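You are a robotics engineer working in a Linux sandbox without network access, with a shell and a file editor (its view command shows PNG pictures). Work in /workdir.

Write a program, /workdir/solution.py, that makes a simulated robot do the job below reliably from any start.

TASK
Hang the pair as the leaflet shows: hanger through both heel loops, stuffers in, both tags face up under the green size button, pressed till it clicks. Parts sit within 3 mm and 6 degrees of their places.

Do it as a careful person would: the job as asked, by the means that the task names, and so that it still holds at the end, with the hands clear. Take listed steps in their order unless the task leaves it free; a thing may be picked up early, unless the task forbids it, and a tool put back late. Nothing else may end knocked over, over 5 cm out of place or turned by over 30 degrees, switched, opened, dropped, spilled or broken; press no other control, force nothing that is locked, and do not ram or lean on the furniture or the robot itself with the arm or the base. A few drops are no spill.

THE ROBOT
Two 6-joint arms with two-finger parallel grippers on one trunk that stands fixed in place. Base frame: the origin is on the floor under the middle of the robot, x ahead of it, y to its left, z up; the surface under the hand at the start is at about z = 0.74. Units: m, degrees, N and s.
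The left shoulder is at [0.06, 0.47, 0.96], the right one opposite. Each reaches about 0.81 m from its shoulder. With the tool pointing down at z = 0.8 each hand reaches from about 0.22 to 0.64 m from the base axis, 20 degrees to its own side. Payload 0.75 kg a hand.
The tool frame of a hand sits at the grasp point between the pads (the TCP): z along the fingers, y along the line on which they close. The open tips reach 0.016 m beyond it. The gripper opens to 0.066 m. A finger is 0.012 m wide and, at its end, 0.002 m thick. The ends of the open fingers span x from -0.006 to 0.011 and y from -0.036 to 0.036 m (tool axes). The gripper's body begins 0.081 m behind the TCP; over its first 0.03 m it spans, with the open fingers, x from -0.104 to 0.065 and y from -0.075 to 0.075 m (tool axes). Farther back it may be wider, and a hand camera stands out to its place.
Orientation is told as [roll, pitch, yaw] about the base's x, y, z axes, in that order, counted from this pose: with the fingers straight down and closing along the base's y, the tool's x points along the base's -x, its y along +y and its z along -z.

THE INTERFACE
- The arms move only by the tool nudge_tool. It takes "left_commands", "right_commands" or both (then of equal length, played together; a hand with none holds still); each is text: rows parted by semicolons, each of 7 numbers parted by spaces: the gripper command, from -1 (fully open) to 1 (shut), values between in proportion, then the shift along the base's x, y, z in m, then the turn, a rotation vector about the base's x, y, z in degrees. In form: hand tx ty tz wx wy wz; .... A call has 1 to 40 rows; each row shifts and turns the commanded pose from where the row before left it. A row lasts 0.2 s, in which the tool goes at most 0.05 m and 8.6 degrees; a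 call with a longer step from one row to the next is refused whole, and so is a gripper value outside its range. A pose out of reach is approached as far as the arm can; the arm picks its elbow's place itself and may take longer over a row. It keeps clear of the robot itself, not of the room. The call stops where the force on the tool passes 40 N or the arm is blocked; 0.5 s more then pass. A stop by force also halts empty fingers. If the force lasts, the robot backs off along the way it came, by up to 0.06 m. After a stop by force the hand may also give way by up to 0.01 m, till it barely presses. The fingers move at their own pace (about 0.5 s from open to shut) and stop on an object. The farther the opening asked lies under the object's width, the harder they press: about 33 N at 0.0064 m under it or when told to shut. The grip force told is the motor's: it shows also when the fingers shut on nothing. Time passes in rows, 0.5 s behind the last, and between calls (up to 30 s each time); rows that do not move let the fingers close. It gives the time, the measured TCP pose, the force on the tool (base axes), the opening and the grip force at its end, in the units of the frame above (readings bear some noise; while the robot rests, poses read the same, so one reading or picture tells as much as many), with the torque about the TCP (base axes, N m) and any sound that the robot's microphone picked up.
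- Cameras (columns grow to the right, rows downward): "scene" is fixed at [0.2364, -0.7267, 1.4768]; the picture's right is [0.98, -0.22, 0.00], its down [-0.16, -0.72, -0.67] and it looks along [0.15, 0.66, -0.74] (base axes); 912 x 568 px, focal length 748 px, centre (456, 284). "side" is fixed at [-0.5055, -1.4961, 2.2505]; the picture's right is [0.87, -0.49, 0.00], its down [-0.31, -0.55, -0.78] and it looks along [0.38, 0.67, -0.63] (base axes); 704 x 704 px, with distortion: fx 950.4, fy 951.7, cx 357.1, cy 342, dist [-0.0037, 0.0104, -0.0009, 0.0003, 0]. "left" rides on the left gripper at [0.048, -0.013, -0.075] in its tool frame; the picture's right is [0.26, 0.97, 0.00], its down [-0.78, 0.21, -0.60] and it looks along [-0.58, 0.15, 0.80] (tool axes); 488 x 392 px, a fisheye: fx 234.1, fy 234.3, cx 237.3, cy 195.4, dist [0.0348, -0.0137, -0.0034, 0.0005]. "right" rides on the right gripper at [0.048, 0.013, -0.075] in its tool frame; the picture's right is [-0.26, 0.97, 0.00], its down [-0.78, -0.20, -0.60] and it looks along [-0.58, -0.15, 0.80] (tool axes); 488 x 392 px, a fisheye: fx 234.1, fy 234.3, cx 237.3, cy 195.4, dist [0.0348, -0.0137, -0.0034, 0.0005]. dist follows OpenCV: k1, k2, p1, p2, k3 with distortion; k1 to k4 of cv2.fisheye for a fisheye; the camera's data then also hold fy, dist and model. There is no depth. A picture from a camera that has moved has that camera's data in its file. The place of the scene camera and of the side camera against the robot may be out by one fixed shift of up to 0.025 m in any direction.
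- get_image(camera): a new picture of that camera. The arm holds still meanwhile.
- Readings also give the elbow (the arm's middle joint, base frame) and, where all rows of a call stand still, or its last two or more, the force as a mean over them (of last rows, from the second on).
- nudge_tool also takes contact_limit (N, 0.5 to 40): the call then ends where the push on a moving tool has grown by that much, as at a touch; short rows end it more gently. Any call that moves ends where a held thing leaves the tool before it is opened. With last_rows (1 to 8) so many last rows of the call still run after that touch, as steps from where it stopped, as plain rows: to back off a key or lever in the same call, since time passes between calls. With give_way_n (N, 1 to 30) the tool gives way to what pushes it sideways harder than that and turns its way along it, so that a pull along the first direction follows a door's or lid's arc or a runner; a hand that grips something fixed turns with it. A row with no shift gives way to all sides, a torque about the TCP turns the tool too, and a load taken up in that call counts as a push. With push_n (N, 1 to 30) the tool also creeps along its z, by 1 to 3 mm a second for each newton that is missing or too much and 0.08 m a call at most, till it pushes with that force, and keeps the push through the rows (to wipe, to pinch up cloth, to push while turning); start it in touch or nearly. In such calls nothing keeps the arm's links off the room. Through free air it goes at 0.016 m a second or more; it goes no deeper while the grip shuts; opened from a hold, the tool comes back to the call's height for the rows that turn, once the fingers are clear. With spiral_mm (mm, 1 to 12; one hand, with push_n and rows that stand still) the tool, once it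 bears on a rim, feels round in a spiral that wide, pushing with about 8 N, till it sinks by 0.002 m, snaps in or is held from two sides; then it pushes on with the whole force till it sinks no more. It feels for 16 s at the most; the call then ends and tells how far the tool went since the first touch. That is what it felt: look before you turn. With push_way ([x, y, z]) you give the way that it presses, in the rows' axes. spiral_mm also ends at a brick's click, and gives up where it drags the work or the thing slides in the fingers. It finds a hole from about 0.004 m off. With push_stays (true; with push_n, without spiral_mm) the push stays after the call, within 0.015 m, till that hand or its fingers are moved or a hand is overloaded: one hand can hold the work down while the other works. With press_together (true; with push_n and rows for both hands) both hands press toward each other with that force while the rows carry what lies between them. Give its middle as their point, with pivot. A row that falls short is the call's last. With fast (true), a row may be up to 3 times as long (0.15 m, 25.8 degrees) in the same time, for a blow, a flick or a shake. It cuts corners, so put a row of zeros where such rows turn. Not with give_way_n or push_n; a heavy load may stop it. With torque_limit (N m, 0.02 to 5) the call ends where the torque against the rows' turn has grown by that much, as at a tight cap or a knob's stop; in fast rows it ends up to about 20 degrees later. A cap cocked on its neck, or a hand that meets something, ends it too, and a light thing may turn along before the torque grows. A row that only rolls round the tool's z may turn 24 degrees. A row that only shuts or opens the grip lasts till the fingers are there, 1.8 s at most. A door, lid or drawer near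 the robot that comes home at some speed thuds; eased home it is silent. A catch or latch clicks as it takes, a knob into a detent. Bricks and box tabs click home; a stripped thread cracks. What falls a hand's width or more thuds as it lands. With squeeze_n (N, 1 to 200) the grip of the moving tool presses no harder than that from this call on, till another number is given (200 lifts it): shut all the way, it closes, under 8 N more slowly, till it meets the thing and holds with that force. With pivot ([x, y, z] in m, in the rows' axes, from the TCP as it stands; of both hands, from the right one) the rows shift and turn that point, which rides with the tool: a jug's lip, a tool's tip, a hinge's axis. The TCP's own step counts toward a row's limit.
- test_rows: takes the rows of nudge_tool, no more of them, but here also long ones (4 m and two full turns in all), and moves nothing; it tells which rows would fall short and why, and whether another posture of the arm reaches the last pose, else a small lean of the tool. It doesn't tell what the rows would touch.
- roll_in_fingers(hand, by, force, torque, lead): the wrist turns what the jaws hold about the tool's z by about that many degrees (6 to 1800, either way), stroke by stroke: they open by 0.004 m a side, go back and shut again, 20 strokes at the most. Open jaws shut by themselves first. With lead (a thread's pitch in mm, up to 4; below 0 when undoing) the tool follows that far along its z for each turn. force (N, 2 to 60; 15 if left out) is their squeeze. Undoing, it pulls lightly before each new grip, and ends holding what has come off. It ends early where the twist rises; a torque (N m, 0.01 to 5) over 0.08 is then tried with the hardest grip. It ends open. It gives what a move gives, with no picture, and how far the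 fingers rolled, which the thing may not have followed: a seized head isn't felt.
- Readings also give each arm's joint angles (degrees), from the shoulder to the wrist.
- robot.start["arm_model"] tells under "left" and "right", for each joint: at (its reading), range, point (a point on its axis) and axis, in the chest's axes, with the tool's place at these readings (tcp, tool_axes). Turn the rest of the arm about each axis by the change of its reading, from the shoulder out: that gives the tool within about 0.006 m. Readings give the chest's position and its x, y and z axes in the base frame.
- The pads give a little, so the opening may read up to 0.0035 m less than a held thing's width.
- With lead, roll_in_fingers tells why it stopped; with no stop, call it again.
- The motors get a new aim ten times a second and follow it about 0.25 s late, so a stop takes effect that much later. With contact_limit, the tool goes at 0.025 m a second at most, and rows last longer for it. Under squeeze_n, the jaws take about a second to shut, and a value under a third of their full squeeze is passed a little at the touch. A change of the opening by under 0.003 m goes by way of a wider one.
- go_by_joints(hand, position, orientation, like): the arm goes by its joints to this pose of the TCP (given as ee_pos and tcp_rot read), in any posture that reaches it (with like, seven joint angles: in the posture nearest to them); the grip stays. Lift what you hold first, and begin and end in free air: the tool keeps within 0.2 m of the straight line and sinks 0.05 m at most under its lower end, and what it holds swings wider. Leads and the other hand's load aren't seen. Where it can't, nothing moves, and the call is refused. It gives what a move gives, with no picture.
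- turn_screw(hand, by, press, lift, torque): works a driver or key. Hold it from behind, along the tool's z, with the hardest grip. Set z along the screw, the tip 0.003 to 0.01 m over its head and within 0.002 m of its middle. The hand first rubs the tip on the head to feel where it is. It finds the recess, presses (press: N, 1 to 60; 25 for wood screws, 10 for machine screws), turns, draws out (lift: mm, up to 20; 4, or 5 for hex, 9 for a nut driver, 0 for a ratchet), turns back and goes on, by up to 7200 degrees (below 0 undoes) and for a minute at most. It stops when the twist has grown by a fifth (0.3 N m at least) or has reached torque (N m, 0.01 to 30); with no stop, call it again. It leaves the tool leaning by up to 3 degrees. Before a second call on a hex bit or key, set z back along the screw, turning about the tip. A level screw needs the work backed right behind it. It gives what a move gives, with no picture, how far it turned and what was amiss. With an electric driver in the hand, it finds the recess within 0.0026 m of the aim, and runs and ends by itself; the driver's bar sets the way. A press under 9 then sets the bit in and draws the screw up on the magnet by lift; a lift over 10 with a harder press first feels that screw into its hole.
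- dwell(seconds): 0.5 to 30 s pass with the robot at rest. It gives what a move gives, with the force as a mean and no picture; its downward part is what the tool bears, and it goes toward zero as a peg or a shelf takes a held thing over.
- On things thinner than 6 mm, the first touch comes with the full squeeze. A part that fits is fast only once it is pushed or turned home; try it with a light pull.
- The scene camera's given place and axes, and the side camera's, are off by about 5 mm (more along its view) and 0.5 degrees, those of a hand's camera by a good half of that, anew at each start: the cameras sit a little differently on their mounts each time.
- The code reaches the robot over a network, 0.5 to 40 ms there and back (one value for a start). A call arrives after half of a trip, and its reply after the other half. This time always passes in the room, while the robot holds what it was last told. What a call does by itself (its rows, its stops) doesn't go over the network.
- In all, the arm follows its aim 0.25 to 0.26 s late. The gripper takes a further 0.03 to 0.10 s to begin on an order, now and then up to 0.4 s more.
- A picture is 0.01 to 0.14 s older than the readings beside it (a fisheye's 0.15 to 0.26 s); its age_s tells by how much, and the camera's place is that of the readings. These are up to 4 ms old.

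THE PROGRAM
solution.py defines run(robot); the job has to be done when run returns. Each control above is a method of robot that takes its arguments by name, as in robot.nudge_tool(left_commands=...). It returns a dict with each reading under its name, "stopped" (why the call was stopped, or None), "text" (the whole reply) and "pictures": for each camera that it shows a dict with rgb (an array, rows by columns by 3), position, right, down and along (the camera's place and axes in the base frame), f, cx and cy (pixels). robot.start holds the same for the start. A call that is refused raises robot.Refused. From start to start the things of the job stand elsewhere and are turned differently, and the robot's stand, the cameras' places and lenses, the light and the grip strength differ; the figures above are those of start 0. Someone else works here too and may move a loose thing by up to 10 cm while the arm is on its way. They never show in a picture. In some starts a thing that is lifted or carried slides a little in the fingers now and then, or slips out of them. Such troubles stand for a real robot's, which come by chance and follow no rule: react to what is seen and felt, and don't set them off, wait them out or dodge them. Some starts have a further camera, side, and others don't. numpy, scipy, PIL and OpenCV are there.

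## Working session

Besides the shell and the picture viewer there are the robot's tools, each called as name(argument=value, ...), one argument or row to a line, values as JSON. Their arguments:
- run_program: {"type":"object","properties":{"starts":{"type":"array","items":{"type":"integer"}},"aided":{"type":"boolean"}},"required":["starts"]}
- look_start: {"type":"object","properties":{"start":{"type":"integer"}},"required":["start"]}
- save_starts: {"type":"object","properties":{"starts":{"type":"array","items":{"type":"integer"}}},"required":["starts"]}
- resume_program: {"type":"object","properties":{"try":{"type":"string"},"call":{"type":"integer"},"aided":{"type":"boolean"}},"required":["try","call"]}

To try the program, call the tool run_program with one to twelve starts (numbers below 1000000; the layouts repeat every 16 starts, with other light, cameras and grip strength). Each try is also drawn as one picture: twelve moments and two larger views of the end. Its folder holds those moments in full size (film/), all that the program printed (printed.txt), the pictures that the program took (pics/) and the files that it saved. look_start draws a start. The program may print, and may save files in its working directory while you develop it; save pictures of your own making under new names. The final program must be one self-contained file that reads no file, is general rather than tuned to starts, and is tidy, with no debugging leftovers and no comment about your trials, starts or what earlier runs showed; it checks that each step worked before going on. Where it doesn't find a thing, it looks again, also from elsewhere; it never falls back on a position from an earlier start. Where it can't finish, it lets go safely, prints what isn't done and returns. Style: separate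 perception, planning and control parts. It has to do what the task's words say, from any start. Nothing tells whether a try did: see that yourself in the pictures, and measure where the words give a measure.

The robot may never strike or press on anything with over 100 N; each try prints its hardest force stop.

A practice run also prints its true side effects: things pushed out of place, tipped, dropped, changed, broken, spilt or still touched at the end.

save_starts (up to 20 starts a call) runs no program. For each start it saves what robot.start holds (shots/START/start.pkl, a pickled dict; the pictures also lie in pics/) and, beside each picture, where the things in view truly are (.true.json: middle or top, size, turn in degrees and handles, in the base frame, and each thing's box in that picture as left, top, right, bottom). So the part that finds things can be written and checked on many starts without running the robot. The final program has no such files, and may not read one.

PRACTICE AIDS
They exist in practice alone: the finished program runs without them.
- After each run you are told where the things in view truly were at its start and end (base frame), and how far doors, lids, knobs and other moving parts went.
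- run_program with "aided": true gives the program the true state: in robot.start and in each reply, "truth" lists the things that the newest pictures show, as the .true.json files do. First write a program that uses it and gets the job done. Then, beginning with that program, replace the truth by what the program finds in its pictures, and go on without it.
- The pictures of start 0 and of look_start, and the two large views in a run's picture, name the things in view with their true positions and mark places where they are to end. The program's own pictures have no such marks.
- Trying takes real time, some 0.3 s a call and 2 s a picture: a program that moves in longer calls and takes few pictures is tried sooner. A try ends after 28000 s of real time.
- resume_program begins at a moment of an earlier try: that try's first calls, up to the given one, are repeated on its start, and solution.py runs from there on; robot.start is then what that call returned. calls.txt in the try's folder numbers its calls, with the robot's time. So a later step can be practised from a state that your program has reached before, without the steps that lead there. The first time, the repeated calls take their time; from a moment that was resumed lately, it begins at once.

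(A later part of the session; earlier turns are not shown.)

```bash
cd /workdir && ls src dev runs | head -80 && cat src/60_plan.py
```

```text
dev:
a1.py
a10.py
a2.py
a3.py
a4.py
a5.py
a6.py
a7.py
a8.py
a9.py
aerr.py
b.py
b1.py
ba.py
bel.py
bias.py
bt.py
build.py
c1.py
c2.py
c3.py
c4.py
c5.py
c5b.py
c5c.py
c6.py
c7.py
c8.py
c9.py
ch.py
cmp.py
crop.py
debug.py
det.py
det2.py
dl.sh
e1.py
e10.py
e11.py
e12.py
e13.py
e14.py
e2.py
e3.py
e4.py
e5.py
e6.py
e7.py
e8.py
e9.py
ed.py
ends.py
ev.sh
exlib.py
fall.py
fin.py
fing.py
fjig.py
frest.py
fshoe.py
fshoe2.py
ft.py
held.py
hm.py
hs.py
leaf.py
lf1.py
lg.sh
lib.py
mc.py
mem.py
mont.py
mp.py
mv.py
old30.py
p1.py
p2.py
p20.py
p21.py
# ======================================================================================
# Planning: room for the hand
# ======================================================================================

FINGER_POINTS = FINGERS[1].surface(3.5 * MM)
HAND_POINTS = HAND.surface(10 * MM)


def finger_points(gap):
    """Points all over both fingers, in the tool frame."""
    one = FINGER_POINTS + (0, gap / 2, 0)
    return np.vstack([one, one * (1, -1, 1)])


class Obstacles:
    """A height map of bodies, given as (kind, pose), and of a scene's unknown things and the
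    deck; grown by a few margins."""

    MARGINS = np.array([0, 2, 4, 8, 14, 22]) * MM

    def __init__(self, bodies, scene=None):
        heights = height_map(bodies)
        if scene:
            others = scene.table.heights()
            others[SEARCH_GRID.centres(0)[:, 0].reshape(others.shape) < DECK_EDGE] = DECK_TOP
            heights = np.maximum(heights, cv2.resize(np.float32(np.where(others > TABLE_Z, others, 0)),
                                                     FINE_GRID.shape[::-1], interpolation=cv2.INTER_NEAREST))
        self.layers = []
        for margin in self.MARGINS:
            disc = cv2.getStructuringElement(cv2.MORPH_ELLIPSE, (2 * round(margin / FINE_GRID.cell) + 1,) * 2)
            self.layers.append(cv2.dilate(heights, disc) + margin)

    def room(self, poses, points):
        """For a body's points at each of these poses: the widest margin that they keep from the obstacles,
        negative if none, and their height over the table.  It goes by portions, to spare memory."""
        rows, columns = np.float32(poses.reshape(-1, 4, 4)[:, :3]), np.float32(np.c_[points, np.ones(len(points))].T)
        rooms, heights = [], []
        for portion in np.array_split(rows, 1 + len(rows) * len(points) // 30000):
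            clouds = (portion @ columns).swapaxes(1, 2)
            (x, y), z = FINE_GRID.index(clouds), clouds[..., 2]
            cells = x * FINE_GRID.shape[1] + y
            rooms.append(sum(np.all(z > layer.take(cells), axis=1) for layer in self.layers))
            heights.append(z.min(axis=1, initial=np.inf) - TABLE_Z)
        return (np.r_[-MM, self.MARGINS][np.concatenate(rooms)].reshape(poses.shape[:-2]),
                np.concatenate(heights).reshape(poses.shape[:-2]))

    def priced(self, room, prices):
        """The price of each room, from those of touching and of each margin."""
        return np.array(prices)[np.searchsorted(self.MARGINS, room + 1e-9)]

    def passage_cost(self, poses, points):
        """What the tightness of a move of a body's points through these poses costs.  It is infinite if
        they touch something, other than in getting out of a tight start."""
        room, height = self.room(poses, points)
        room = np.minimum(room, height + 5 * MM)
        costs = self.priced(room, (np.inf, 30, 16, 8, 3, 1, 0))
        costs[:min(len(costs) // 4, np.argmax(room >= 0))] = 60
        return costs.max() + 0.15 * costs.sum()

    def hand_cost(self, poses, gap):
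        """What the tightness of a hand at these poses costs; infinite where it would touch."""
        fingers = finger_points(gap)
        body, shanks, tips = (self.room(poses, points) for points in
                              (HAND_POINTS, fingers[fingers[:, 2] <= 0], fingers[fingers[:, 2] > 0]))
        prices = [(np.inf, np.inf, 14, 5, 1.5, 0.2, 0), (np.inf, 14, 4, 1.5, 0.3, 0, 0), (np.inf, 3, 1, 0.4, 0.1, 0, 0)]
        total = sum(map(self.priced, (np.minimum(*body), shanks[0], tips[0]), prices))
        return np.where(np.minimum(shanks[1], tips[1]) > -1.5 * MM, total, np.inf)


def standing_bodies(scene, without=()):
    """The things that stand about; a lost one counts where it was last seen."""
    return [(thing.kind, thing.pose) for thing in scene.things if not thing.held and thing not in without]


# ======================================================================================
# Planning: paths, as joint readings for each row of a call
# ======================================================================================

def eased(twist, step):
    """Shares of a move, slow at both ends, in rows of about that length at most."""
    length = max(np.linalg.norm(twist[:3]) / step, np.linalg.norm(twist[3:]) / min(7 * DEG, 10 * step))
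    even = np.linspace(0, 1, max(2, math.ceil(1.3 * length + 1)))[1:]
    return even - 0.5 * np.sin(2 * math.pi * even) / (2 * math.pi)


def straight_path(tool, start, end, step):
    twist = twist_between(start, end)
    return tool.readings_for(np.array([twisted(start, share * twist) for share in eased(twist, step)]))


def paced(tool, course, step):
    """Rows along a finely sampled course of readings, slow at both ends."""
    poses = np.array([tool.pose_at(row) for row in course])
    twists = np.array([twist_between(a, b) for a, b in zip(poses, poses[1:])])
    shifts, turns = np.linalg.norm(twists.reshape(-1, 2, 3), axis=2).T
    run = np.r_[0, np.cumsum(np.maximum(shifts, turns * step / (7 * DEG)) + 1e-9)]
    marks = run[-1] * eased(np.r_[run[-1], np.zeros(5)], step)
    return np.array([np.interp(marks, run, joint) for joint in course.T]).T


def headroom(tool, pose):
    """How far the hand can go straight up from a pose."""
    heights = np.arange(0.005, 0.36, 0.005)
    blocked = joint_room(tool.readings_for(np.array([raised(pose, height) for height in heights]))) < -3 * DEG
    return 0.005 * np.argmax(np.r_[blocked, True])


def crossing(tool, start, end, bow, roll_timing):
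    """The readings of a swing with all joints turning evenly, but for the wrist's roll, which may
    come early or late.  Its middle is bowed outward and upward by so much."""
    first, last = tool.readings_for(start), tool.readings_for(end)
    shares = np.linspace(0, 1, 8 + int(np.abs(last - first).sum() / (3 * DEG)))
    course = first + np.outer(shares, last - first)
    course[:, 5] = np.interp(shares, roll_timing, (first[5], last[5]))
    poses = np.array([tool.pose_at(row) for row in course])
    outward = np.c_[np.cos(course[:, 0]), np.sin(course[:, 0]), 0 * shares]
    poses[:, :3, 3] += np.minimum(1, 1.3 * np.sin(math.pi * shares))[:, None] * (bow[0] * outward + bow[1] * UP)
    return tool.readings_for(poses), poses


def free_path(scene, tool, end, step=0.03):
    """Straight up, across and straight down to a pose, by the way that is best for being short and low,
    for keeping the elbow bent and the hand and its load clear; None if every way touches something."""
    obstacles, load = Obstacles(standing_bodies(scene), scene), scene.load_of(tool)
    carried = [apply(load.local, load.kind.hull)] if load else []
    points = np.vstack([HAND_POINTS, finger_points(tool.gap)[::3], *carried])
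    ends = np.array([tool.pose, end])
    levels = ends[:, 2, 3].min() + np.arange(0, 0.3, 0.025)
    lifts = np.unique(np.clip(levels[:, None] - ends[:, 2, 3], 0, [headroom(tool, pose) for pose in ends]), axis=0)
    bows = itertools.product((0, -0.05, -0.1, -0.16, 0.05), (0, 0.05, 0.11))
    ways = [(8 * lift.max() + 9 * np.abs(bow).sum() + 0.8 * (timing != (0, 1)), lift, bow, timing)
            for lift, bow, timing in itertools.product(lifts, bows, ((0, 1), (0, 0.45), (0.55, 1)))]
    least, best, bend = np.inf, None, min(45 * DEG, *tool.readings_for(ends)[:, 2])
    for cost, lift, bow, timing in sorted(ways, key=lambda way: way[0]):
        if cost >= least:
            break
        course, poses = crossing(tool, *map(raised, ends, lift), bow, timing)
        if joint_room(course).min() >= min(-4 * DEG, joint_room(course[[0, -1]]).min() - DEG):
            cost += obstacles.passage_cost(poses, points) + 0.4 * max(0, bend - course[:, 2].min()) / DEG
            least, best = min((least, best), (cost, (course, poses)), key=lambda option: option[0])
    if best is None:
        return None
    course, poses = best
    up, down = (straight_path(tool, a, b, 0.7 * step)[:None if np.abs(a - b).max() > MM else 0]
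                for a, b in ((ends[0], poses[0]), (poses[-1], end)))
    return np.vstack([up, paced(tool, course, step), down])


def parking_pose(tool):
    """Folded over the deck, out of the other arm's way and of the cameras' sight."""
    return tool.pose_at(np.array([-80 * tool.linkage.side, -25, 122, 0, 83, 0]) * DEG)


def lookout_pose(tool, spot, height=0.2):
    """A pose from which the hand's camera sees a spot of the table, or None."""
    away = spot[:2] - tool.linkage.shoulder[:2]
    heading = math.atan2(away[1], away[0])
    for pitch, back in itertools.product((0, -15, -30), (0.05, 0.1, 0.15, 0.2, 0.25)):
        pose = frame((*(spot[:2] - back * unit(away)), TABLE_Z + height),
                     rot_z(heading) @ rot_y(pitch * DEG) @ TOOL_DOWN)
        if joint_room(tool.readings_for(pose)) > 5 * DEG and back >= -0.004 * pitch:
            return pose
    return None


# ======================================================================================
# Planning: grasps
# ======================================================================================

@dataclass
class Grasp:
    """The tool's pose in a part's frame, the part's width there, how wide to open for it, and
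    whether the fingertips must bear on what the part lies on."""
    pose: np.ndarray
    width: float
    opening: float
    cost: float
    on_surface: bool = False


def pinch(x, z, heading, pitch, roll, width, spare, cost=0.0):
    """A grasp with the middle of the fingertips at (x, 0, z) in the part's frame; in millimetres
    and degrees.  A negative pitch leans the hand toward its camera."""
    turn = rot_z(heading * DEG) @ rot_x(roll * DEG) @ rot_y(pitch * DEG) @ TOOL_DOWN
    pose = frame(np.array([x, 0, z]) * MM - turn @ FINGERTIP, turn)
    return Grasp(pose, width * MM, min(FULL_GAP, (width + 2 * spare) * MM),
                 cost + (pitch / 25) ** 2 + (roll / 6) ** 2)


def shows_point(grasp, point):
    """Whether a point of the part lies within the hand camera's picture."""
    seen = apply(inverse(grasp.pose), point) - (0.048, 0, -0.075)
    return -77 * DEG < math.atan2(seen[0], seen[2]) < 2 * DEG


def sine(degrees):
    return abs(math.sin(degrees * DEG))


def hanger_grasps():
    """On the stud."""
    return [pinch(-28.1, 7 + 4 * sine(pitch), heading, pitch, 0, 6.8, 7, 0.5 * sine(heading) ** 2)
            for heading in range(0, 360, 15) for pitch in range(-45, 41, 5)]


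def toppled_grasps(middle, foot, widths):
    """From the side and from the foot of a part, by its width for each heading."""
    return [replace(pinch(0, middle if abs(pitch) < 110 else foot, heading, pitch, 0, width, 5), cost=12)
            for heading, width in widths for pitch in (-145, -135, -125, -105, -90, -75, 75, 90, 105, 125, 135)]


def button_grasps():
    return ([pinch(0, 6 + 3 * sine(pitch), heading, pitch, 0, 18.6, 7)
             for heading in range(0, 360, 15) for pitch in range(-55, 46, 5)]
            + [pinch(0, 9.5, heading, pitch, 0, 18.6, 4, 2) for heading in range(0, 360, 5) for pitch in (-55, -50, 45)]
            + toppled_grasps(8, 6.5, [(heading, 18.6) for heading in range(0, 360, 15)]))


def stuffer_grasps():
    """By the head; best not so that the camera sees it end-on, which hides its tilt."""
    widths = [(0, 30.8), (90, 39.6), (180, 30.8), (270, 39.6)]
    return [pinch(0, 52, heading, pitch, roll, width, 5, 0.5 * bool(heading % 180) + 1.5 * (20 <= pitch <= 40))
            for heading, width in widths for pitch in range(-55, 46, 5)
            for roll in (-8, 0, 8)] + toppled_grasps(32, 12, widths)


def shoe_grasps():
    """Across the collar, square or at a slant, clear of the strap and best with the heel loop in sight."""
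    grasps = [pinch(x, z, heading, pitch, roll, 58, 8, (64 - x) / 20 + (z - 48) / 5)
              for x, z in ((48, 48), (56, 48), (64, 48), (40, 55), (52, 55))
              for heading in (0, 180) for pitch in range(-60, 36, 5) for roll in range(-15, 16, 5)]
    grasps += [pinch(x, z, slant + 90 - 90 * flip, -flip * pitch, flip * math.copysign(roll, slant), 58, 8,
                     (64 - x) / 20 + (z - 48) / 5 + (slant / 13) ** 2)
               for x, z in ((38, 51), (42, 55)) for slant in (-22, -12, 12, 22) for flip in (1, -1)
               for pitch in range(20, 46, 5) for roll in (0, 5, 10, 15)]
    for grasp in grasps:
        grasp.cost += 0 if shows_point(grasp, HEEL_LOOP) else 2.5
    return [grasp for grasp in grasps if apply(grasp.pose, [0, 0, -0.015])[0] < 0.071]


def tag_grasps():
    """Across the tail where it overhangs; for a fallen tag also farther up, lengthwise, or flat on a surface."""
    pitches = range(-45, 41, 5)
    grasps = [pinch(x, -3 - 20 * sine(roll), heading, pitch, roll, 40, 4, abs(roll) / 4 - (x + 36) / 15)
              for x in (-36, -41) for heading in (0, 180) for pitch in pitches for roll in (-8, -4, 0, 4, 8)]
    grasps += [pinch(x, -2, heading, pitch, 0, 40, 4, 8)
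               for x in (-22, -8) for heading in (0, 180) for pitch in pitches]
    grasps += [pinch(-19.85, -1.5, heading, pitch, 0, 58.1, 4, 10) for heading in (90, 270) for pitch in pitches]
    return grasps + [replace(pinch(x, 1.8 + 5 * sine(pitch), heading, pitch, 0, 40, 4, 5 + abs(pitch) / 4),
                             on_surface=True)
                     for x in (-36, -24) for heading in (0, 180) for pitch in range(-20, 21, 5)]


GRASPS = {HANGER: hanger_grasps(), STUFFER: stuffer_grasps(), BUTTON: button_grasps(),
          **dict.fromkeys(SHOES, shoe_grasps()), **dict.fromkeys(TAGS, tag_grasps())}


def reach_cost(tool, poses):
    """What nearness to the joints' limits costs at these tool poses; infinite beyond them.
    A nearly straight elbow makes the hand unsteady."""
    readings = tool.readings_for(poses)
    room, bend = joint_room(readings), readings[..., 2] - JOINT_LOW[2]
    cost = 3 * np.maximum(1 - room / (14 * DEG), 0) ** 2 + 7 * np.maximum(1 - bend / (50 * DEG), 0) ** 2
    return np.where(room > 0, cost, np.inf)


def standing_cost(tool, kind, poses, obstacles, wanted=True):
    """For each (wanted) grasp of a kind, the cost of holding the part at the worst of these poses."""
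    grasps = GRASPS[kind]
    hands = np.array(poses)[:, None] @ np.array([grasp.pose for grasp in grasps])
    lifted = hands.copy()
    lifted[..., 2, 3] += 0.03
    cost = np.where(wanted, np.maximum(reach_cost(tool, hands), reach_cost(tool, lifted)).max(axis=0), np.inf)
< truncated lines 355-492 >
..., *stuffers,
            Step(KRAFT_TAG, place(-28.1, 0, 74, -90), hanger, from_above(38, 20)),
            Step(BARCODE_TAG, place(-28.1, 0, 75, 90), hanger, from_above(38, 19)),
            Step(BUTTON, place(-28.1, 0, 76), hanger, from_above(36, 17))]


@dataclass
class Carry:
    """One pick and place."""
    thing: Thing
    tool: Tool
    grasp: Grasp
    goal: Goal
    cost: float


@dataclass
class Planner:
    """Chooses the next carry toward a step, minding the steps still to come.  In thinking ahead it
    may overlook some things, or keep the room of some bodies free."""
    scene: Scene
    steps: list
    failures: list = field(default_factory=list)
    overlooked: list = field(default_factory=list)
    reserved: list = field(default_factory=list)

    EASY, HARD, RELAY = 7.0, 25.0, 4.0

    def take_stock(self):
        """Notes for each step which part, if any, lies at or about its place.  A shoe counts only
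        while the hanger sits on its pins."""
        for step in self.steps:
            step.thing = None
            is_ready = step.base.thing if step.base else step.kind is HANGER or self.steps[0].is_within(self.scene, 4)
            for thing in self.scene.all(step.kind) if is_ready else ():
                goal = step.goal(self.scene)
                if thing.found and not thing.held and np.linalg.norm((inverse(goal.pose) @ thing.pose)[:3, 3]) < 0.016:
                    step.thing = thing
                    thing.attach(goal.base)

    def candidates(self, step):
        """The things that could serve for a step."""
        if step.thing:
            return [step.thing]
        return [thing for thing in self.scene.all(step.kind) if all(other.thing is not thing for other in self.steps)]

    def is_loose(self, thing):
        return not thing.held and thing.kind is not JIG and all(step.thing is not thing for step in self.steps)

    def loose_things(self):
        return [thing for thing in self.scene.things if thing.found and thing.kind in GRASPS and self.is_loose(thing)]

    def open_steps(self):
        return [step for step in self.steps if step.thing is None]

    def zones(self, steps):
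        return self.reserved + [(step.kind, pose) for step in steps for pose in step.planned_goal(self.scene).track()]

    def obstacles(self, without, extra=()):
        without = without + [rider for thing in without if thing for rider in self.scene.riders(thing)]
        return Obstacles(standing_bodies(self.scene, without + self.overlooked) + list(extra), self.scene)

    def obstacles_at(self, step):
        """What will stand about when the time of that step has come."""
        earlier = [other for other in self.steps[:self.steps.index(step)] if other.thing is None]
        return self.obstacles(self.loose_things() + [step.thing],
                              [(other.kind, other.planned_goal(self.scene).pose) for other in earlier])

    def distrust(self, thing, tool):
        """For each grasp, a cost for being like those with which this hand failed on the thing."""
        turns = np.array([grasp.pose[:3, :3] for grasp in GRASPS[thing.kind]])
        return sum(2.5 * (np.sum(turns * failure.grasp.pose[:3, :3], axis=(1, 2)) > 1 + 2 * math.cos(18 * DEG))
                   for failure in self.failures if failure.thing is thing and failure.tool is tool)

    def direct(self, thing, start, goal, obstacles, goal_obstacles):
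        """The cheapest way for one hand to take a part from a pose to a goal, or None."""
        best, kind = None, thing.kind
        for tool in self.scene.tools.values():
            picking = picking_cost(tool, kind, start, obstacles) + self.distrust(thing, tool)
            for variant in goal.variants(kind):
                wanted = picking < (best.cost if best else np.inf)
                costs = picking + standing_cost(tool, kind, variant.track(), goal_obstacles, wanted)
                index = np.argmin(costs)
                cost = costs[index] + 0.1 * abs(wrap(yaw_of(variant.pose) - yaw_of(start)))
                if cost < (best.cost if best else np.inf):
                    best = Carry(thing, tool, GRASPS[kind][index], variant, cost)
        return best

    def free_places(self, thing, obstacles, stance=np.eye(4), period=None):
        """Poses where a part can wait, a tag on a pedestal; and a cost for lying near other things."""
        scene, kind = self.scene, thing.kind
        if kind in TAGS:
            middle = flat(*kind.mesh.centre[:2])
            poses = np.array([scene.one(REST).pose @ ON_REST[tag] @ middle @ place(0, 0, 0, turn) @ inverse(middle)
                              for tag in TAGS for turn in range(0, 360, 15)])
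            poses = poses[obstacles.room(poses, kind.hull + 4.3 * MM * UP)[0] >= 4 * MM]
            return poses, np.zeros(len(poses))
        overhang = np.ones((1 + 2 * int(0.15 * kind.mesh.radius / SEARCH_GRID.cell),) * 2)
        taken = (obstacles.layers[0][::2, ::2] > 0) | (cv2.dilate(np.uint8(scene.table.support()), overhang) == 0)
        distances = cv2.distanceTransform(np.uint8(~taken), cv2.DIST_L2, 5) * SEARCH_GRID.cell
        turns = np.arange(0, (period or kind.period) - 1e-9, 22.5 * DEG)
        poses = np.array([flat(x, y, TABLE_Z, yaw) for x in np.arange(0.26, 0.66, 0.025)
                          for y in np.arange(-0.6, 0.6, 0.035) for yaw in turns])
        points = apply(stance, kind.hull)
        points = np.vstack([level(cv2.convexHull(np.float32(points[:, :2]))[:, 0], 0), points[::25]])
        room = np.array([distances[SEARCH_GRID.index(apply(pose, points))].min() for pose in poses])
        return poses[room > 0.015] @ stance, 200 * np.maximum(0.032 - room[room > 0.015], 0)

    def best_leg(self, thing, places, bounds, onward):
        """The carry to one of these places that is cheapest with the onward cost of it and its index, or
        None.  The places are tried in the order of these lower bounds."""
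        best, obstacles = None, self.obstacles([thing])
        for rank, index in enumerate(np.argsort(bounds)[:60]):
            if bounds[index] >= (best.cost - 0.5 if best else np.inf) or best and rank > 20:
                break
            leg = self.direct(thing, thing.pose, Goal(None, places[index]), obstacles, obstacles)
            cost = leg.cost + onward(leg, index) if leg else np.inf
            best = replace(leg, cost=cost) if cost < (best.cost if best else np.inf) else best
        return best

    def stand_up(self, thing):
        """The carry that sets a toppled part upright on a free place; else on its side on one from
        which it can be stood up; else None."""
        kind, tools, now = thing.kind, self.scene.tools.values(), self.obstacles([thing])
        from_above = np.where([grasp.pose[2, 2] < -0.5 for grasp in GRASPS[kind]], 0, np.inf)
        picking = {tool: picking_cost(tool, kind, thing.pose, now) for tool in tools}
        meanwhile = self.obstacles([thing], self.zones(self.open_steps()))

        def onward(leg, index):
            return extra[index] + np.min([picking_cost(tool, kind, leg.goal.pose, now) + from_above for tool in tools])

        for stance, _ in kind.stances():
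            places, extra = self.free_places(thing, meanwhile, stance, math.tau)
            extra += np.linalg.norm(places[:, :3, 3] - thing.middle, axis=1)
            bounds = (extra + np.min([reach_estimate(tool, kind, places, picking[tool]) for tool in tools], 0)
                      + np.min([reach_estimate(tool, kind, places, own_cost(kind) + from_above) for tool in tools], 0))
            leg = self.best_leg(thing, places, bounds, onward)
            if leg:
                return leg
        return None

    def relay(self, thing, step, waits):
        """The first leg of the cheapest way to a step's place by a free place, or None.  If the other
        hand goes on from there, it may set the part down once more for a better grasp.  A thing that
        waits keeps out of the way of the steps before its own."""
        if thing.has_toppled:
            return self.stand_up(thing)
        kind, start, goal = thing.kind, thing.pose, step.planned_goal(self.scene)
        now, then = self.obstacles([thing]), self.obstacles_at(step)
        meanwhile = self.obstacles([thing], self.zones(self.open_steps())) if waits else now
        later = meanwhile if waits else then
        places, extra = self.free_places(thing, meanwhile)
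        extra += sum(np.linalg.norm(places[:, :2, 3] - end[:2, 3], axis=1) for end in (start, goal.pose))
        tools, own = list(self.scene.tools.values()), own_cost(kind)
        placing = [[own + standing_cost(tool, kind, variant.track(), then) for variant in goal.variants(kind)[:2]]
                   for tool in tools]
        regrasping = {tool: self.RELAY + 2 + np.min(costs) for tool, costs in zip(tools, placing)}
        other = dict(zip(tools, tools[::-1]))

        def estimate(tool, costs):
            return reach_estimate(tool, kind, places, costs)

        def onward(leg, index):
            last, partner = self.direct(thing, leg.goal.pose, goal, later, then), other[leg.tool]
            by_regrasping = picking_cost(partner, kind, leg.goal.pose, later).min() + regrasping[partner]
            return extra[index] + min(last.cost if last else np.inf, by_regrasping)

        second = np.min([estimate(tool, costs) for tool, variants in zip(tools, placing) for costs in variants], 0)
        bounds = extra + np.min([estimate(tool, picking_cost(tool, kind, start, now))
                                 + np.minimum(second, estimate(other[tool], own) + regrasping[other[tool]])
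                                 for tool in tools], 0)
        return self.best_leg(thing, places, bounds, onward)

    def roomy_relay(self, thing, step, waits):
        """The same, or a carry that makes room for a relay that would be much easier without loose things."""
        leg = self.relay(thing, step, waits)
        cost = leg.cost if leg else np.inf
        if cost < self.HARD or self.reserved:
            return leg
        others = [other for other in self.loose_things() if other is not thing and other.parent is None]
        ideal = replace(self, overlooked=others).relay(thing, step, waits)
        if ideal is None or ideal.cost + 3 * self.RELAY > cost:
            return leg
        bodies = [(thing.kind, shifted(pose, (x, y, 0))) for pose in (thing.pose, ideal.goal.pose)
                  for x, y in itertools.product((-0.015, 0.015), repeat=2)]
        zone, planner = Obstacles(bodies), replace(self, reserved=bodies)
        rooms = {other: zone.room(other.pose, other.kind.hull)[0] for other in others}
        for other in sorted(others, key=rooms.get):
            carry = rooms[other] < zone.MARGINS[-1] and planner.put_aside(other)
            if carry and carry.thing is not thing:
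                return replace(carry, cost=ideal.cost + 2 * self.RELAY)
        return leg

    def placing_cost(self, thing, poses):
        """What it costs to bring a held thing to each of these poses, as it sits in the fingers."""
        hands = np.array(poses) @ inverse(thing.local)
        return reach_cost(thing.parent, hands) + self.obstacles([]).hand_cost(hands, thing.parent.gap + 0.01)

    def resting_place(self, thing):
        """The handiest free place for putting down a held thing, or None."""
        places, costs = self.free_places(thing, self.obstacles([]))
        costs += (reach_cost(thing.parent, places @ inverse(thing.local))
                  + 5 * np.linalg.norm(places[:, :3, 3] - thing.pose[:3, 3], axis=1))
        places, costs = (array[np.argsort(costs)[:60]] for array in (places, costs))
        costs = costs + self.placing_cost(thing, places) if len(places) else costs
        return Goal(None, places[np.argmin(costs)]) if np.isfinite(costs).any() else None

    def ease_of_picking(self, thing, obstacles):
        return min(picking_cost(tool, thing.kind, thing.pose, obstacles).min() for tool in self.scene.tools.values())

    def crowding(self, thing):
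        """The loose neighbour that lies on a thing or makes it hard to pick up, if there is one."""
        cost = self.ease_of_picking(thing, self.obstacles([thing]))
        tops = cv2.erode(height_map([(thing.kind, thing.pose)]), np.ones((3, 3)))
        for other in self.loose_things():
            if other is not thing and np.linalg.norm(other.middle - thing.middle) < 0.2:
                points = apply(other.pose, other.kind.hull)
                under = tops[FINE_GRID.index(points)]
                if np.sum((under > 0) & (points[:, 2] > under)) > 5:
                    return other
                if cost > self.EASY and self.ease_of_picking(thing, self.obstacles([thing, other])) < cost - 6:
                    return other
        return None

    def in_the_way(self, thing, step):
        """A loose thing that lies where the step's part must go, or that it would hem in."""
        goal = step.planned_goal(self.scene)
        zone, margin = Obstacles(self.zones([step])), (14 if step.kind in SHOES else 4) * MM
        for other in self.loose_things():
            if other in [thing] + self.scene.riders(thing) or np.linalg.norm(goal.offset(other)) > 0.3:
                continue
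            is_high = apply(other.pose, other.kind.hull)[:, 2] > goal.pose[2, 3] - 0.01
            if zone.room(other.pose, other.kind.hull[is_high])[0] < margin:
                return other
            hemmed = self.ease_of_picking(other, self.obstacles([other, thing], [(step.kind, goal.pose)]))
            if hemmed > self.EASY and hemmed > self.ease_of_picking(other, self.obstacles([other, thing])) + 6:
                return other
        return None

    def put_aside(self, thing, depth=2):
        """The carry that takes a thing, or first what hems it in, out of the way."""
        neighbour = depth and self.crowding(thing)
        carry = neighbour and self.put_aside(neighbour, depth - 1)
        own_steps = [step for step in self.open_steps() if step.kind is thing.kind]
        return carry or self.roomy_relay(thing, own_steps[-1], True)

    def next_carry(self, step, things):
        """The next carry toward a step with one of these things; None if there is no way."""
        options = []
        for thing in things:
            obstacles = self.obstacles([thing])
            carry = self.direct(thing, thing.pose, step.goal(self.scene), obstacles, obstacles)
            options.append((carry.cost if carry else np.inf, thing, carry))
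        cost, thing, carry = min(options, key=lambda option: option[0])
        blocker = self.in_the_way(thing, step) or not step.thing and self.crowding(thing)
        aside = blocker and self.put_aside(blocker)
        if aside or cost < self.EASY or step.thing and carry:
            return aside or carry
        relay = self.roomy_relay(thing, step, False)
        return relay if relay and (thing.has_toppled or relay.cost + self.RELAY < cost) else carry
```

```bash
cd /workdir && cat src/50_eyes.py
```

```text
# ======================================================================================
# Perception: keeping the estimate up to date
# ======================================================================================

TABLE = flat(0, 0, TABLE_Z)


@dataclass
class Sighting:
    """A fit, with how it bears on the belief and the noise that comes on top of it."""
    fit: EdgeFit
    rows: np.ndarray
    noise: np.ndarray
    faintness: float = 0.0

    @property
    def good(self):
        return self.fit.merit + self.faintness > GOOD_MATCH and self.fit.surprise < 30

    @property
    def convincing(self):
        """Good, and better than a wrong pose could match by half of its outline."""
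        return self.good and self.fit.merit + self.faintness > 0.33

    @property
    def hidden(self):
        return self.fit.count < EdgeFit.FEWEST

    @property
    def refuted(self):
        """Whether much of the thing should show, and does not."""
        return not self.hidden and self.fit.score + self.faintness + 1.2 / math.sqrt(self.fit.count + 1) < 0.33


class Scene:
    """All that is known of the robot and the things."""

    def __init__(self, start):
        self.belief = Belief()
        self.tools = {hand: Tool(self.belief, hand, start) for hand in HANDS}
        self.cameras = {hand: tool.camera for hand, tool in self.tools.items()}
        for name, data in start["pictures"].items():
            if name not in HANDS:
                self.cameras[name] = Frame(self.belief, Picture(data).told_pose, sigmas(14, 0.6))
        kinds = [JIG, REST, LEFT_SHOE, RIGHT_SHOE, HANGER, KRAFT_TAG, BARCODE_TAG, STUFFER, STUFFER, BUTTON]
        self.things = [Thing(self.belief, kind) for kind in kinds + OTHER_BUTTONS]
        for kind, pose in ON_REST.items():
            self.one(kind).reset(pose, sigmas((1.5, 1.5, 0.3), (0.3, 0.3, 2)), self.one(REST))
        self.table = TableMap()
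        self.pictures = {}
        self.latched = False

    def listen(self, text):
        """Notes from a reply's sounds whether the button has clicked on, or has come off again."""
        for sound in re.findall(r"snap|click|pop", " ".join(re.findall(r"heard.*", text))):
            self.latched = sound != "pop"

    def one(self, kind):
        return self.all(kind)[0]

    def all(self, kind):
        return [thing for thing in self.things if thing.kind is kind]

    def robot_bodies(self, camera):
        """The robot's own parts that may hide something from a camera, in the room's frame."""
        bodies = [(DECK, np.eye(4))]
        for hand, tool in self.tools.items():
            bodies += [(mesh, tool.pose @ pose) for mesh, pose in tool.fingers(FINGER_MASKS)]
            if hand == camera:
                bodies.append((RAIL_MASK, tool.pose))
            else:
                elbow, wrist, axes, _ = tool.linkage.chain(tool.joints.readings + tool.joints.offsets)
                limbs = [tube(np.array(ends) / MM, 50, "unknown", axes[1])
                         for ends in ((tool.linkage.shoulder - 0.12 * UP, tool.linkage.shoulder),
                                      (tool.linkage.shoulder, elbow), (elbow, wrist))]
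                bodies += [(HAND, tool.pose), (Mesh(limbs), np.eye(4))]
        return bodies

    def view(self, camera, without=()):
        """What a camera should see around some things; behind them there may be more than the table."""
        pose = self.cameras[camera].pose
        bodies = [(thing.kind.mesh, thing.pose) for thing in self.things if thing.found and thing not in without]
        view = View(self.pictures[camera], inverse(pose) @ TABLE,
                    [(mesh, inverse(pose) @ place) for mesh, place in bodies + self.robot_bodies(camera)])
        if without:
            view.is_plain = lambda points: self.table.plain[SEARCH_GRID.index(apply(pose, points))]
        return view

    def match(self, camera, view, item, mesh, roughness, leeway=0.0):
        """Fits a frame's mesh to a picture, starting from the estimate."""
        eye = self.cameras[camera]
        rows, guess = item.rows_from(eye), inverse(eye.pose) @ item.pose
        reach = np.linalg.norm(apply(guess, mesh.centre))
        noise = spread_about(frame(mesh.centre), np.repeat([0.5 * roughness + 0.001 * reach,
                                                            roughness / mesh.radius + 0.25 * DEG], 3))
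        fit = best_fit(view, mesh, guess, self.belief.spread(rows) + noise + leeway, roughness)
        on_table = np.mean(np.r_[np.any(fit.outline.pairs == MATERIAL["table"], axis=1), 0])
        return Sighting(fit, rows, noise, item.kind.faintness * on_table if isinstance(item, Thing) else 0.0)

    def accept(self, sighting):
        if sighting.good:
            self.belief.observe(sighting.rows, sighting.fit.information, sighting.fit.pull, sighting.noise)
        return sighting

    def sight(self, camera, thing, may_have_moved=False):
        """Corrects the estimate by what a camera's last picture shows of a thing."""
        view, kind = self.view(camera, [thing]), thing.kind
        steady = self.match(camera, view, thing, kind.mesh, kind.roughness)
        if may_have_moved and not steady.hidden or steady.refuted and thing.kind is not JIG:
            moved = self.match(camera, view, thing, kind.mesh, kind.roughness, thing.leeway())
            gain = moved.fit.merit - steady.fit.merit
            needed = -0.01 if steady.fit.surprise > 16 else 0.04 + 0.5 * max(0, steady.fit.merit - SURE_MATCH)
            if moved.good and gain > needed:
                thing.loosen(thing.leeway())
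                return self.accept(moved)
        return self.accept(steady)

    def sight_fingers(self, hand):
        """Finds where the camera sits on its hand from the outline of the open fingers."""
        tool = self.tools[hand]
        mesh = Mesh([mesh.placed(pose) for mesh, pose in tool.fingers(FINGERS)])
        backdrop = frame((0, 0, 0.3), rot_x(math.pi) @ rot_y(0.3))
        view = View(self.pictures[hand], backdrop, [])
        sighting = self.match(hand, view, tool, mesh, 0.15 * MM)
        if sighting.fit.merit > (GOOD_MATCH if tool.finger_fits else SURE_MATCH - 0.015 * tool.finger_looks):
            tool.finger_fits += self.accept(sighting).good
        tool.finger_looks += 1

    def take_in(self, camera, picture, watched=()):
        """Corrects the estimate by a new picture.  Returns the sighting of each thing tried;
        the watched things are those that may have moved."""
        self.pictures[camera] = picture
        if camera in HANDS:
            tool = self.tools[camera]
            if tool.finger_fits < 5 and not self.load_of(tool) and tool.gap > 0.015:
                self.sight_fingers(camera)
        into = inverse(self.cameras[camera].pose)

        def size(thing):
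            """How large the thing looks; zero if it is out of the picture."""
            middle = apply(into, thing.middle)
            angle = thing.kind.mesh.radius / np.linalg.norm(middle)
            shows = middle[2] > 0 and picture.shows(picture.project(middle[None]), -angle * picture.focal[0])[0]
            return angle * shows

        least = 0.06 if camera in HANDS else 0.0
        things = [thing for thing in self.things if thing.found and (thing in watched or size(thing) > least)]
        things.sort(key=lambda thing: (not thing.held, thing in watched, -size(thing)))
        return {thing: self.sight(camera, thing, thing in watched) for thing in things}

    def weigh_side(self, camera, shoe):
        """Adds what a picture tells of whether a shoe is the left one, and names both shoes anew."""
        view = self.view(camera, [shoe])
        left, right = (self.match(camera, view, shoe, kind.mesh, kind.roughness, 0.1 * shoe.leeway()).fit
                       for kind in SHOES)
        if max(left.merit, right.merit) > GOOD_MATCH:
            shoe.leftness += (left.score - right.score) * min(left.count, right.count)
        shoes = sorted(self.all(LEFT_SHOE) + self.all(RIGHT_SHOE), key=lambda thing: -thing.leftness)
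        for thing, kind in zip(shoes, SHOES):
            thing.kind = kind

    def weigh_ends(self, camera, thing):
        """Turns a part end for end if a close picture bears that out better, and tells whether it did.
        A button that lies on its side may hide its hole, so it stays in doubt."""
        view, kind = self.view(camera, [thing]), thing.kind
        fits = [self.match(camera, view, thing, mesh, 0.15 * MM, 0.02 * thing.leeway()).fit
                for mesh in (kind.mesh, Mesh([kind.mesh.placed(kind.reversal())]))]
        as_taken, turned_over = ((fit.score - 0.3) * fit.count for fit in fits)
        is_reversed = turned_over > as_taken + (kind is BUTTON)
        if is_reversed:
            thing.reset(thing.pose @ kind.reversal(), sigmas(2, 1))
        thing.may_be_reversed = kind is BUTTON and thing.has_toppled
        return is_reversed

    def load_of(self, tool):
        return next((thing for thing in self.things if thing.parent is tool), None)

    def riders(self, thing):
        """The things that lie on this one, directly or on each other."""
        direct = [other for other in self.things if other.parent is thing]
        return direct + [rider for other in direct for rider in self.riders(other)]

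    def lose(self, thing):
        """The thing's pose is no longer known; what was held is taken to lie under the hand."""
        if thing.held:
            thing.reset(flat(*thing.pose[:2, 3], TABLE_Z, yaw_of(thing.pose)), np.zeros(6))
        if thing.found:
            thing.leads, thing.may_be_reversed = [(thing.parent, thing.local)], True
        for lost in [thing] + self.riders(thing):
            lost.found = False

    def jostle(self, thing):
        """A thing may have been nudged, the hanger within its play, and what lies on it with it or not."""
        along, across, turn = (0.15, 0.15, 1) if thing.kind is HANGER else (0.45, 0.3, 0.3)
        sigma = sigmas((along, across, 0.02), (0.02, 0.02, turn))
        riders = [other for other in self.things if other.parent is thing]
        for rider in riders:
            rider.attach(thing.parent)
        for part in [thing] + riders:
            part.loosen(np.diag(sigma ** 2))
        for rider in riders:
            rider.attach(thing)

    def refind_load(self, tool, to_beat):
        """Looks for a held thing that has swung about the line between the fingertips."""
        thing = self.load_of(tool)
        view, pivot, local = self.view(tool.hand, [thing]), frame(FINGERTIP), thing.local
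        fits = []
        for angle in np.arange(-60, 61, 10) * DEG:
            thing.local = pivot @ frame((0, 0, 0), rot_y(angle)) @ inverse(pivot) @ local
            fits.append(self.match(tool.hand, view, thing, thing.kind.mesh, thing.kind.roughness,
                                   3 * thing.leeway()).fit)
        best = max(fits, key=lambda fit: fit.support)
        found = best.support > 2 and best.merit > max(GOOD_MATCH, to_beat + 0.12)
        thing.local = tool.camera.local @ best.pose if found else local
        if found:
            thing.loosen(thing.leeway())
            self.sight(tool.hand, thing)
        return found

    def finds_at_leads(self, thing, cameras):
        """Yields the best fit at a lost thing's leads, if it is good, as (camera, fit, None)."""
        trials = []
        for (parent, local), name in itertools.product(thing.leads, cameras):
            thing.reset(local, np.zeros(6), parent)
            leeway = thing.level_spread(sigmas((6, 6, 3), (6, 6, 10)))
            fit = self.match(name, self.view(name), thing, thing.kind.mesh, thing.kind.roughness, leeway).fit
            trials.append((fit.merit - 0.6 / math.sqrt(fit.count + 1) - 0.003 * fit.surprise, name, fit))
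        merit, name, fit = max(trials, key=lambda trial: trial[0], default=(0, None, None))
        if merit > GOOD_MATCH + 0.05:
            yield name, fit, None

    def finds_on_table(self, thing, mesh, cameras):
        """Yields places on the table where a thing may be, as (camera, fit, stance)."""
        kind, top = thing.kind, cv2.erode(np.uint8(self.table.support()), np.ones((5, 5))) > 0
        top &= self.table.plain | (not thing.leads)
        for name in cameras:
            picture, camera, view = self.pictures[name], self.cameras[name].pose, self.view(name)
            alone = View(picture, view.ground, [])
            for spot in colour_spots(picture, camera, label_materials(view, camera), kind, top)[:4]:
                least, best = GOOD_MATCH, None
                for stance, period in kind.stances()[:None if thing.leads else 1]:
                    poses = poses_at(spot, mesh, stance, period)
                    sigma = sigmas((5 + 0.15 * mesh.radius / MM,) * 2 + (1,), (0.5, 0.5, period / DEG / len(poses) / 2))
                    fit = fit_near(view, camera, mesh, kind.roughness, poses, sigma + 1e-6)
                    merit = fit.merit - 0.05 * (stance[2, 3] > 0)
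                    middle = apply(camera @ fit.pose, mesh.centre)
                    if (merit > least and fit.count > 0.4 * len(alone.outline(mesh, fit.pose))
                            and top[SEARCH_GRID.index(middle)] and self.has_room(middle)):
                        least, best = merit, (name, fit, stance)
                if best:
                    yield best

    def finds_on_things(self, thing, spot, cameras):
        """Yields places on top of other things near a spot where a thing may have fallen, likewise."""
        kind, others = thing.kind, [other for other in self.things if other.found and not other.held]
        poses = landings(kind, spot, height_map((other.kind, other.pose) for other in others))
        for name in cameras if poses else ():
            picture, camera = self.pictures[name], self.cameras[name].pose
            unlike = [other for other in others if other.kind.colours != kind.colours]
            labels = label_materials(self.view(name, unlike), camera)
            coloured = [kind.wears(labels_at(picture, labels, apply(inverse(camera) @ pose, kind.hull))).sum()
                        for pose in poses]
            likeliest = [poses[index] for index in np.argsort(coloured)[::-1][:100]]
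            fit = fit_near(self.view(name), camera, kind.mesh, kind.roughness, likeliest, sigmas((8, 8, 4), (7, 7, 10)))
            if fit.merit > GOOD_MATCH + 0.08:
                yield name, fit, None

    def evidence(self, thing, mesh, cameras):
        """How far each of these cameras bears a thing's pose out; negative if it speaks against it,
        as it does by showing the thing somewhat elsewhere."""
        sightings = [self.match(name, self.view(name), thing, mesh, thing.kind.roughness) for name in cameras]
        return [(sighting.fit.score * min(1, 16 / max(sighting.fit.surprise, 1)) + sighting.faintness - 0.25)
                * math.sqrt(sighting.fit.count) for sighting in sightings if not sighting.hidden]

    def discover(self, thing, cameras):
        """Looks for a thing at its leads, all over the table and on top of others, in the last pictures
        of these cameras; if it is found, all of them refine its pose."""
        self.lose(thing)
        parts, last = [thing] + self.riders(thing), (thing.local, np.zeros(6), thing.parent)
        mesh = Mesh([part.kind.mesh.placed(inverse(thing.pose) @ part.pose) for part in parts])
        finds = itertools.chain(self.finds_at_leads(thing, cameras), self.finds_on_table(thing, mesh, cameras),
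                                self.finds_on_things(thing, thing.middle, cameras) if thing.leads else ())
        most, best = 0.0, None
        for name, fit, stance in finds:
            thing.reset(fit.pose, sigmas(3, 3), self.cameras[name])
            evidence = self.evidence(thing, mesh, cameras)
            if sum(evidence) > most:
                most, best = sum(evidence), (name, fit, stance)
                if fit.merit > SURE_MATCH and most > 3 and min(evidence) > 0.5:
                    break
        if best is None:
            thing.reset(*last)
            return False
        first, fit, stance = best
        thing.reset(fit.pose, sigmas(3, 3), self.cameras[first])
        thing.attach(None)
        if stance is not None:
            self.set_on_table(thing, stance)
        for part in parts:
            part.found, part.sought, part.leads = True, False, []
            self.table.explain(apply(part.pose, part.kind.hull))
        for name, part in itertools.product(sorted(cameras, key=lambda name: name != first), parts):
            self.sight(name, part)
        return True

    def has_room(self, middle):
        """Whether no thing stands over or under this point."""
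        for other in self.things:
            corners = other.kind.mesh.vertices[:, :2]
            inside = apply(inverse(other.pose), middle)[:2]
            if other.found and not other.held and np.all((inside > corners.min(0)) & (inside < corners.max(0))):
                return False
        return True

    def set_on_table(self, thing, stance):
        """Takes in that the thing lies on the table in this stance."""
        twist = twist_between(thing.pose, settled(thing.pose, TABLE @ stance))
        information = np.diag([0, 0, 1, 1, 1, 0] / sigmas(0.2, 0.15) ** 2)
        thing.loosen(np.diag(sigmas(1, 0.5) ** 2))
        rows = np.kron(np.eye(2), thing.pose[:3, :3]) @ thing.rows()
        self.belief.observe(rows, information, information @ twist, np.zeros((6, 6)))

    def map_table(self, cameras):
        for name in cameras:
            pose = self.cameras[name].pose
            self.table.add(self.pictures[name], pose, label_materials(self.view(name), pose))
```

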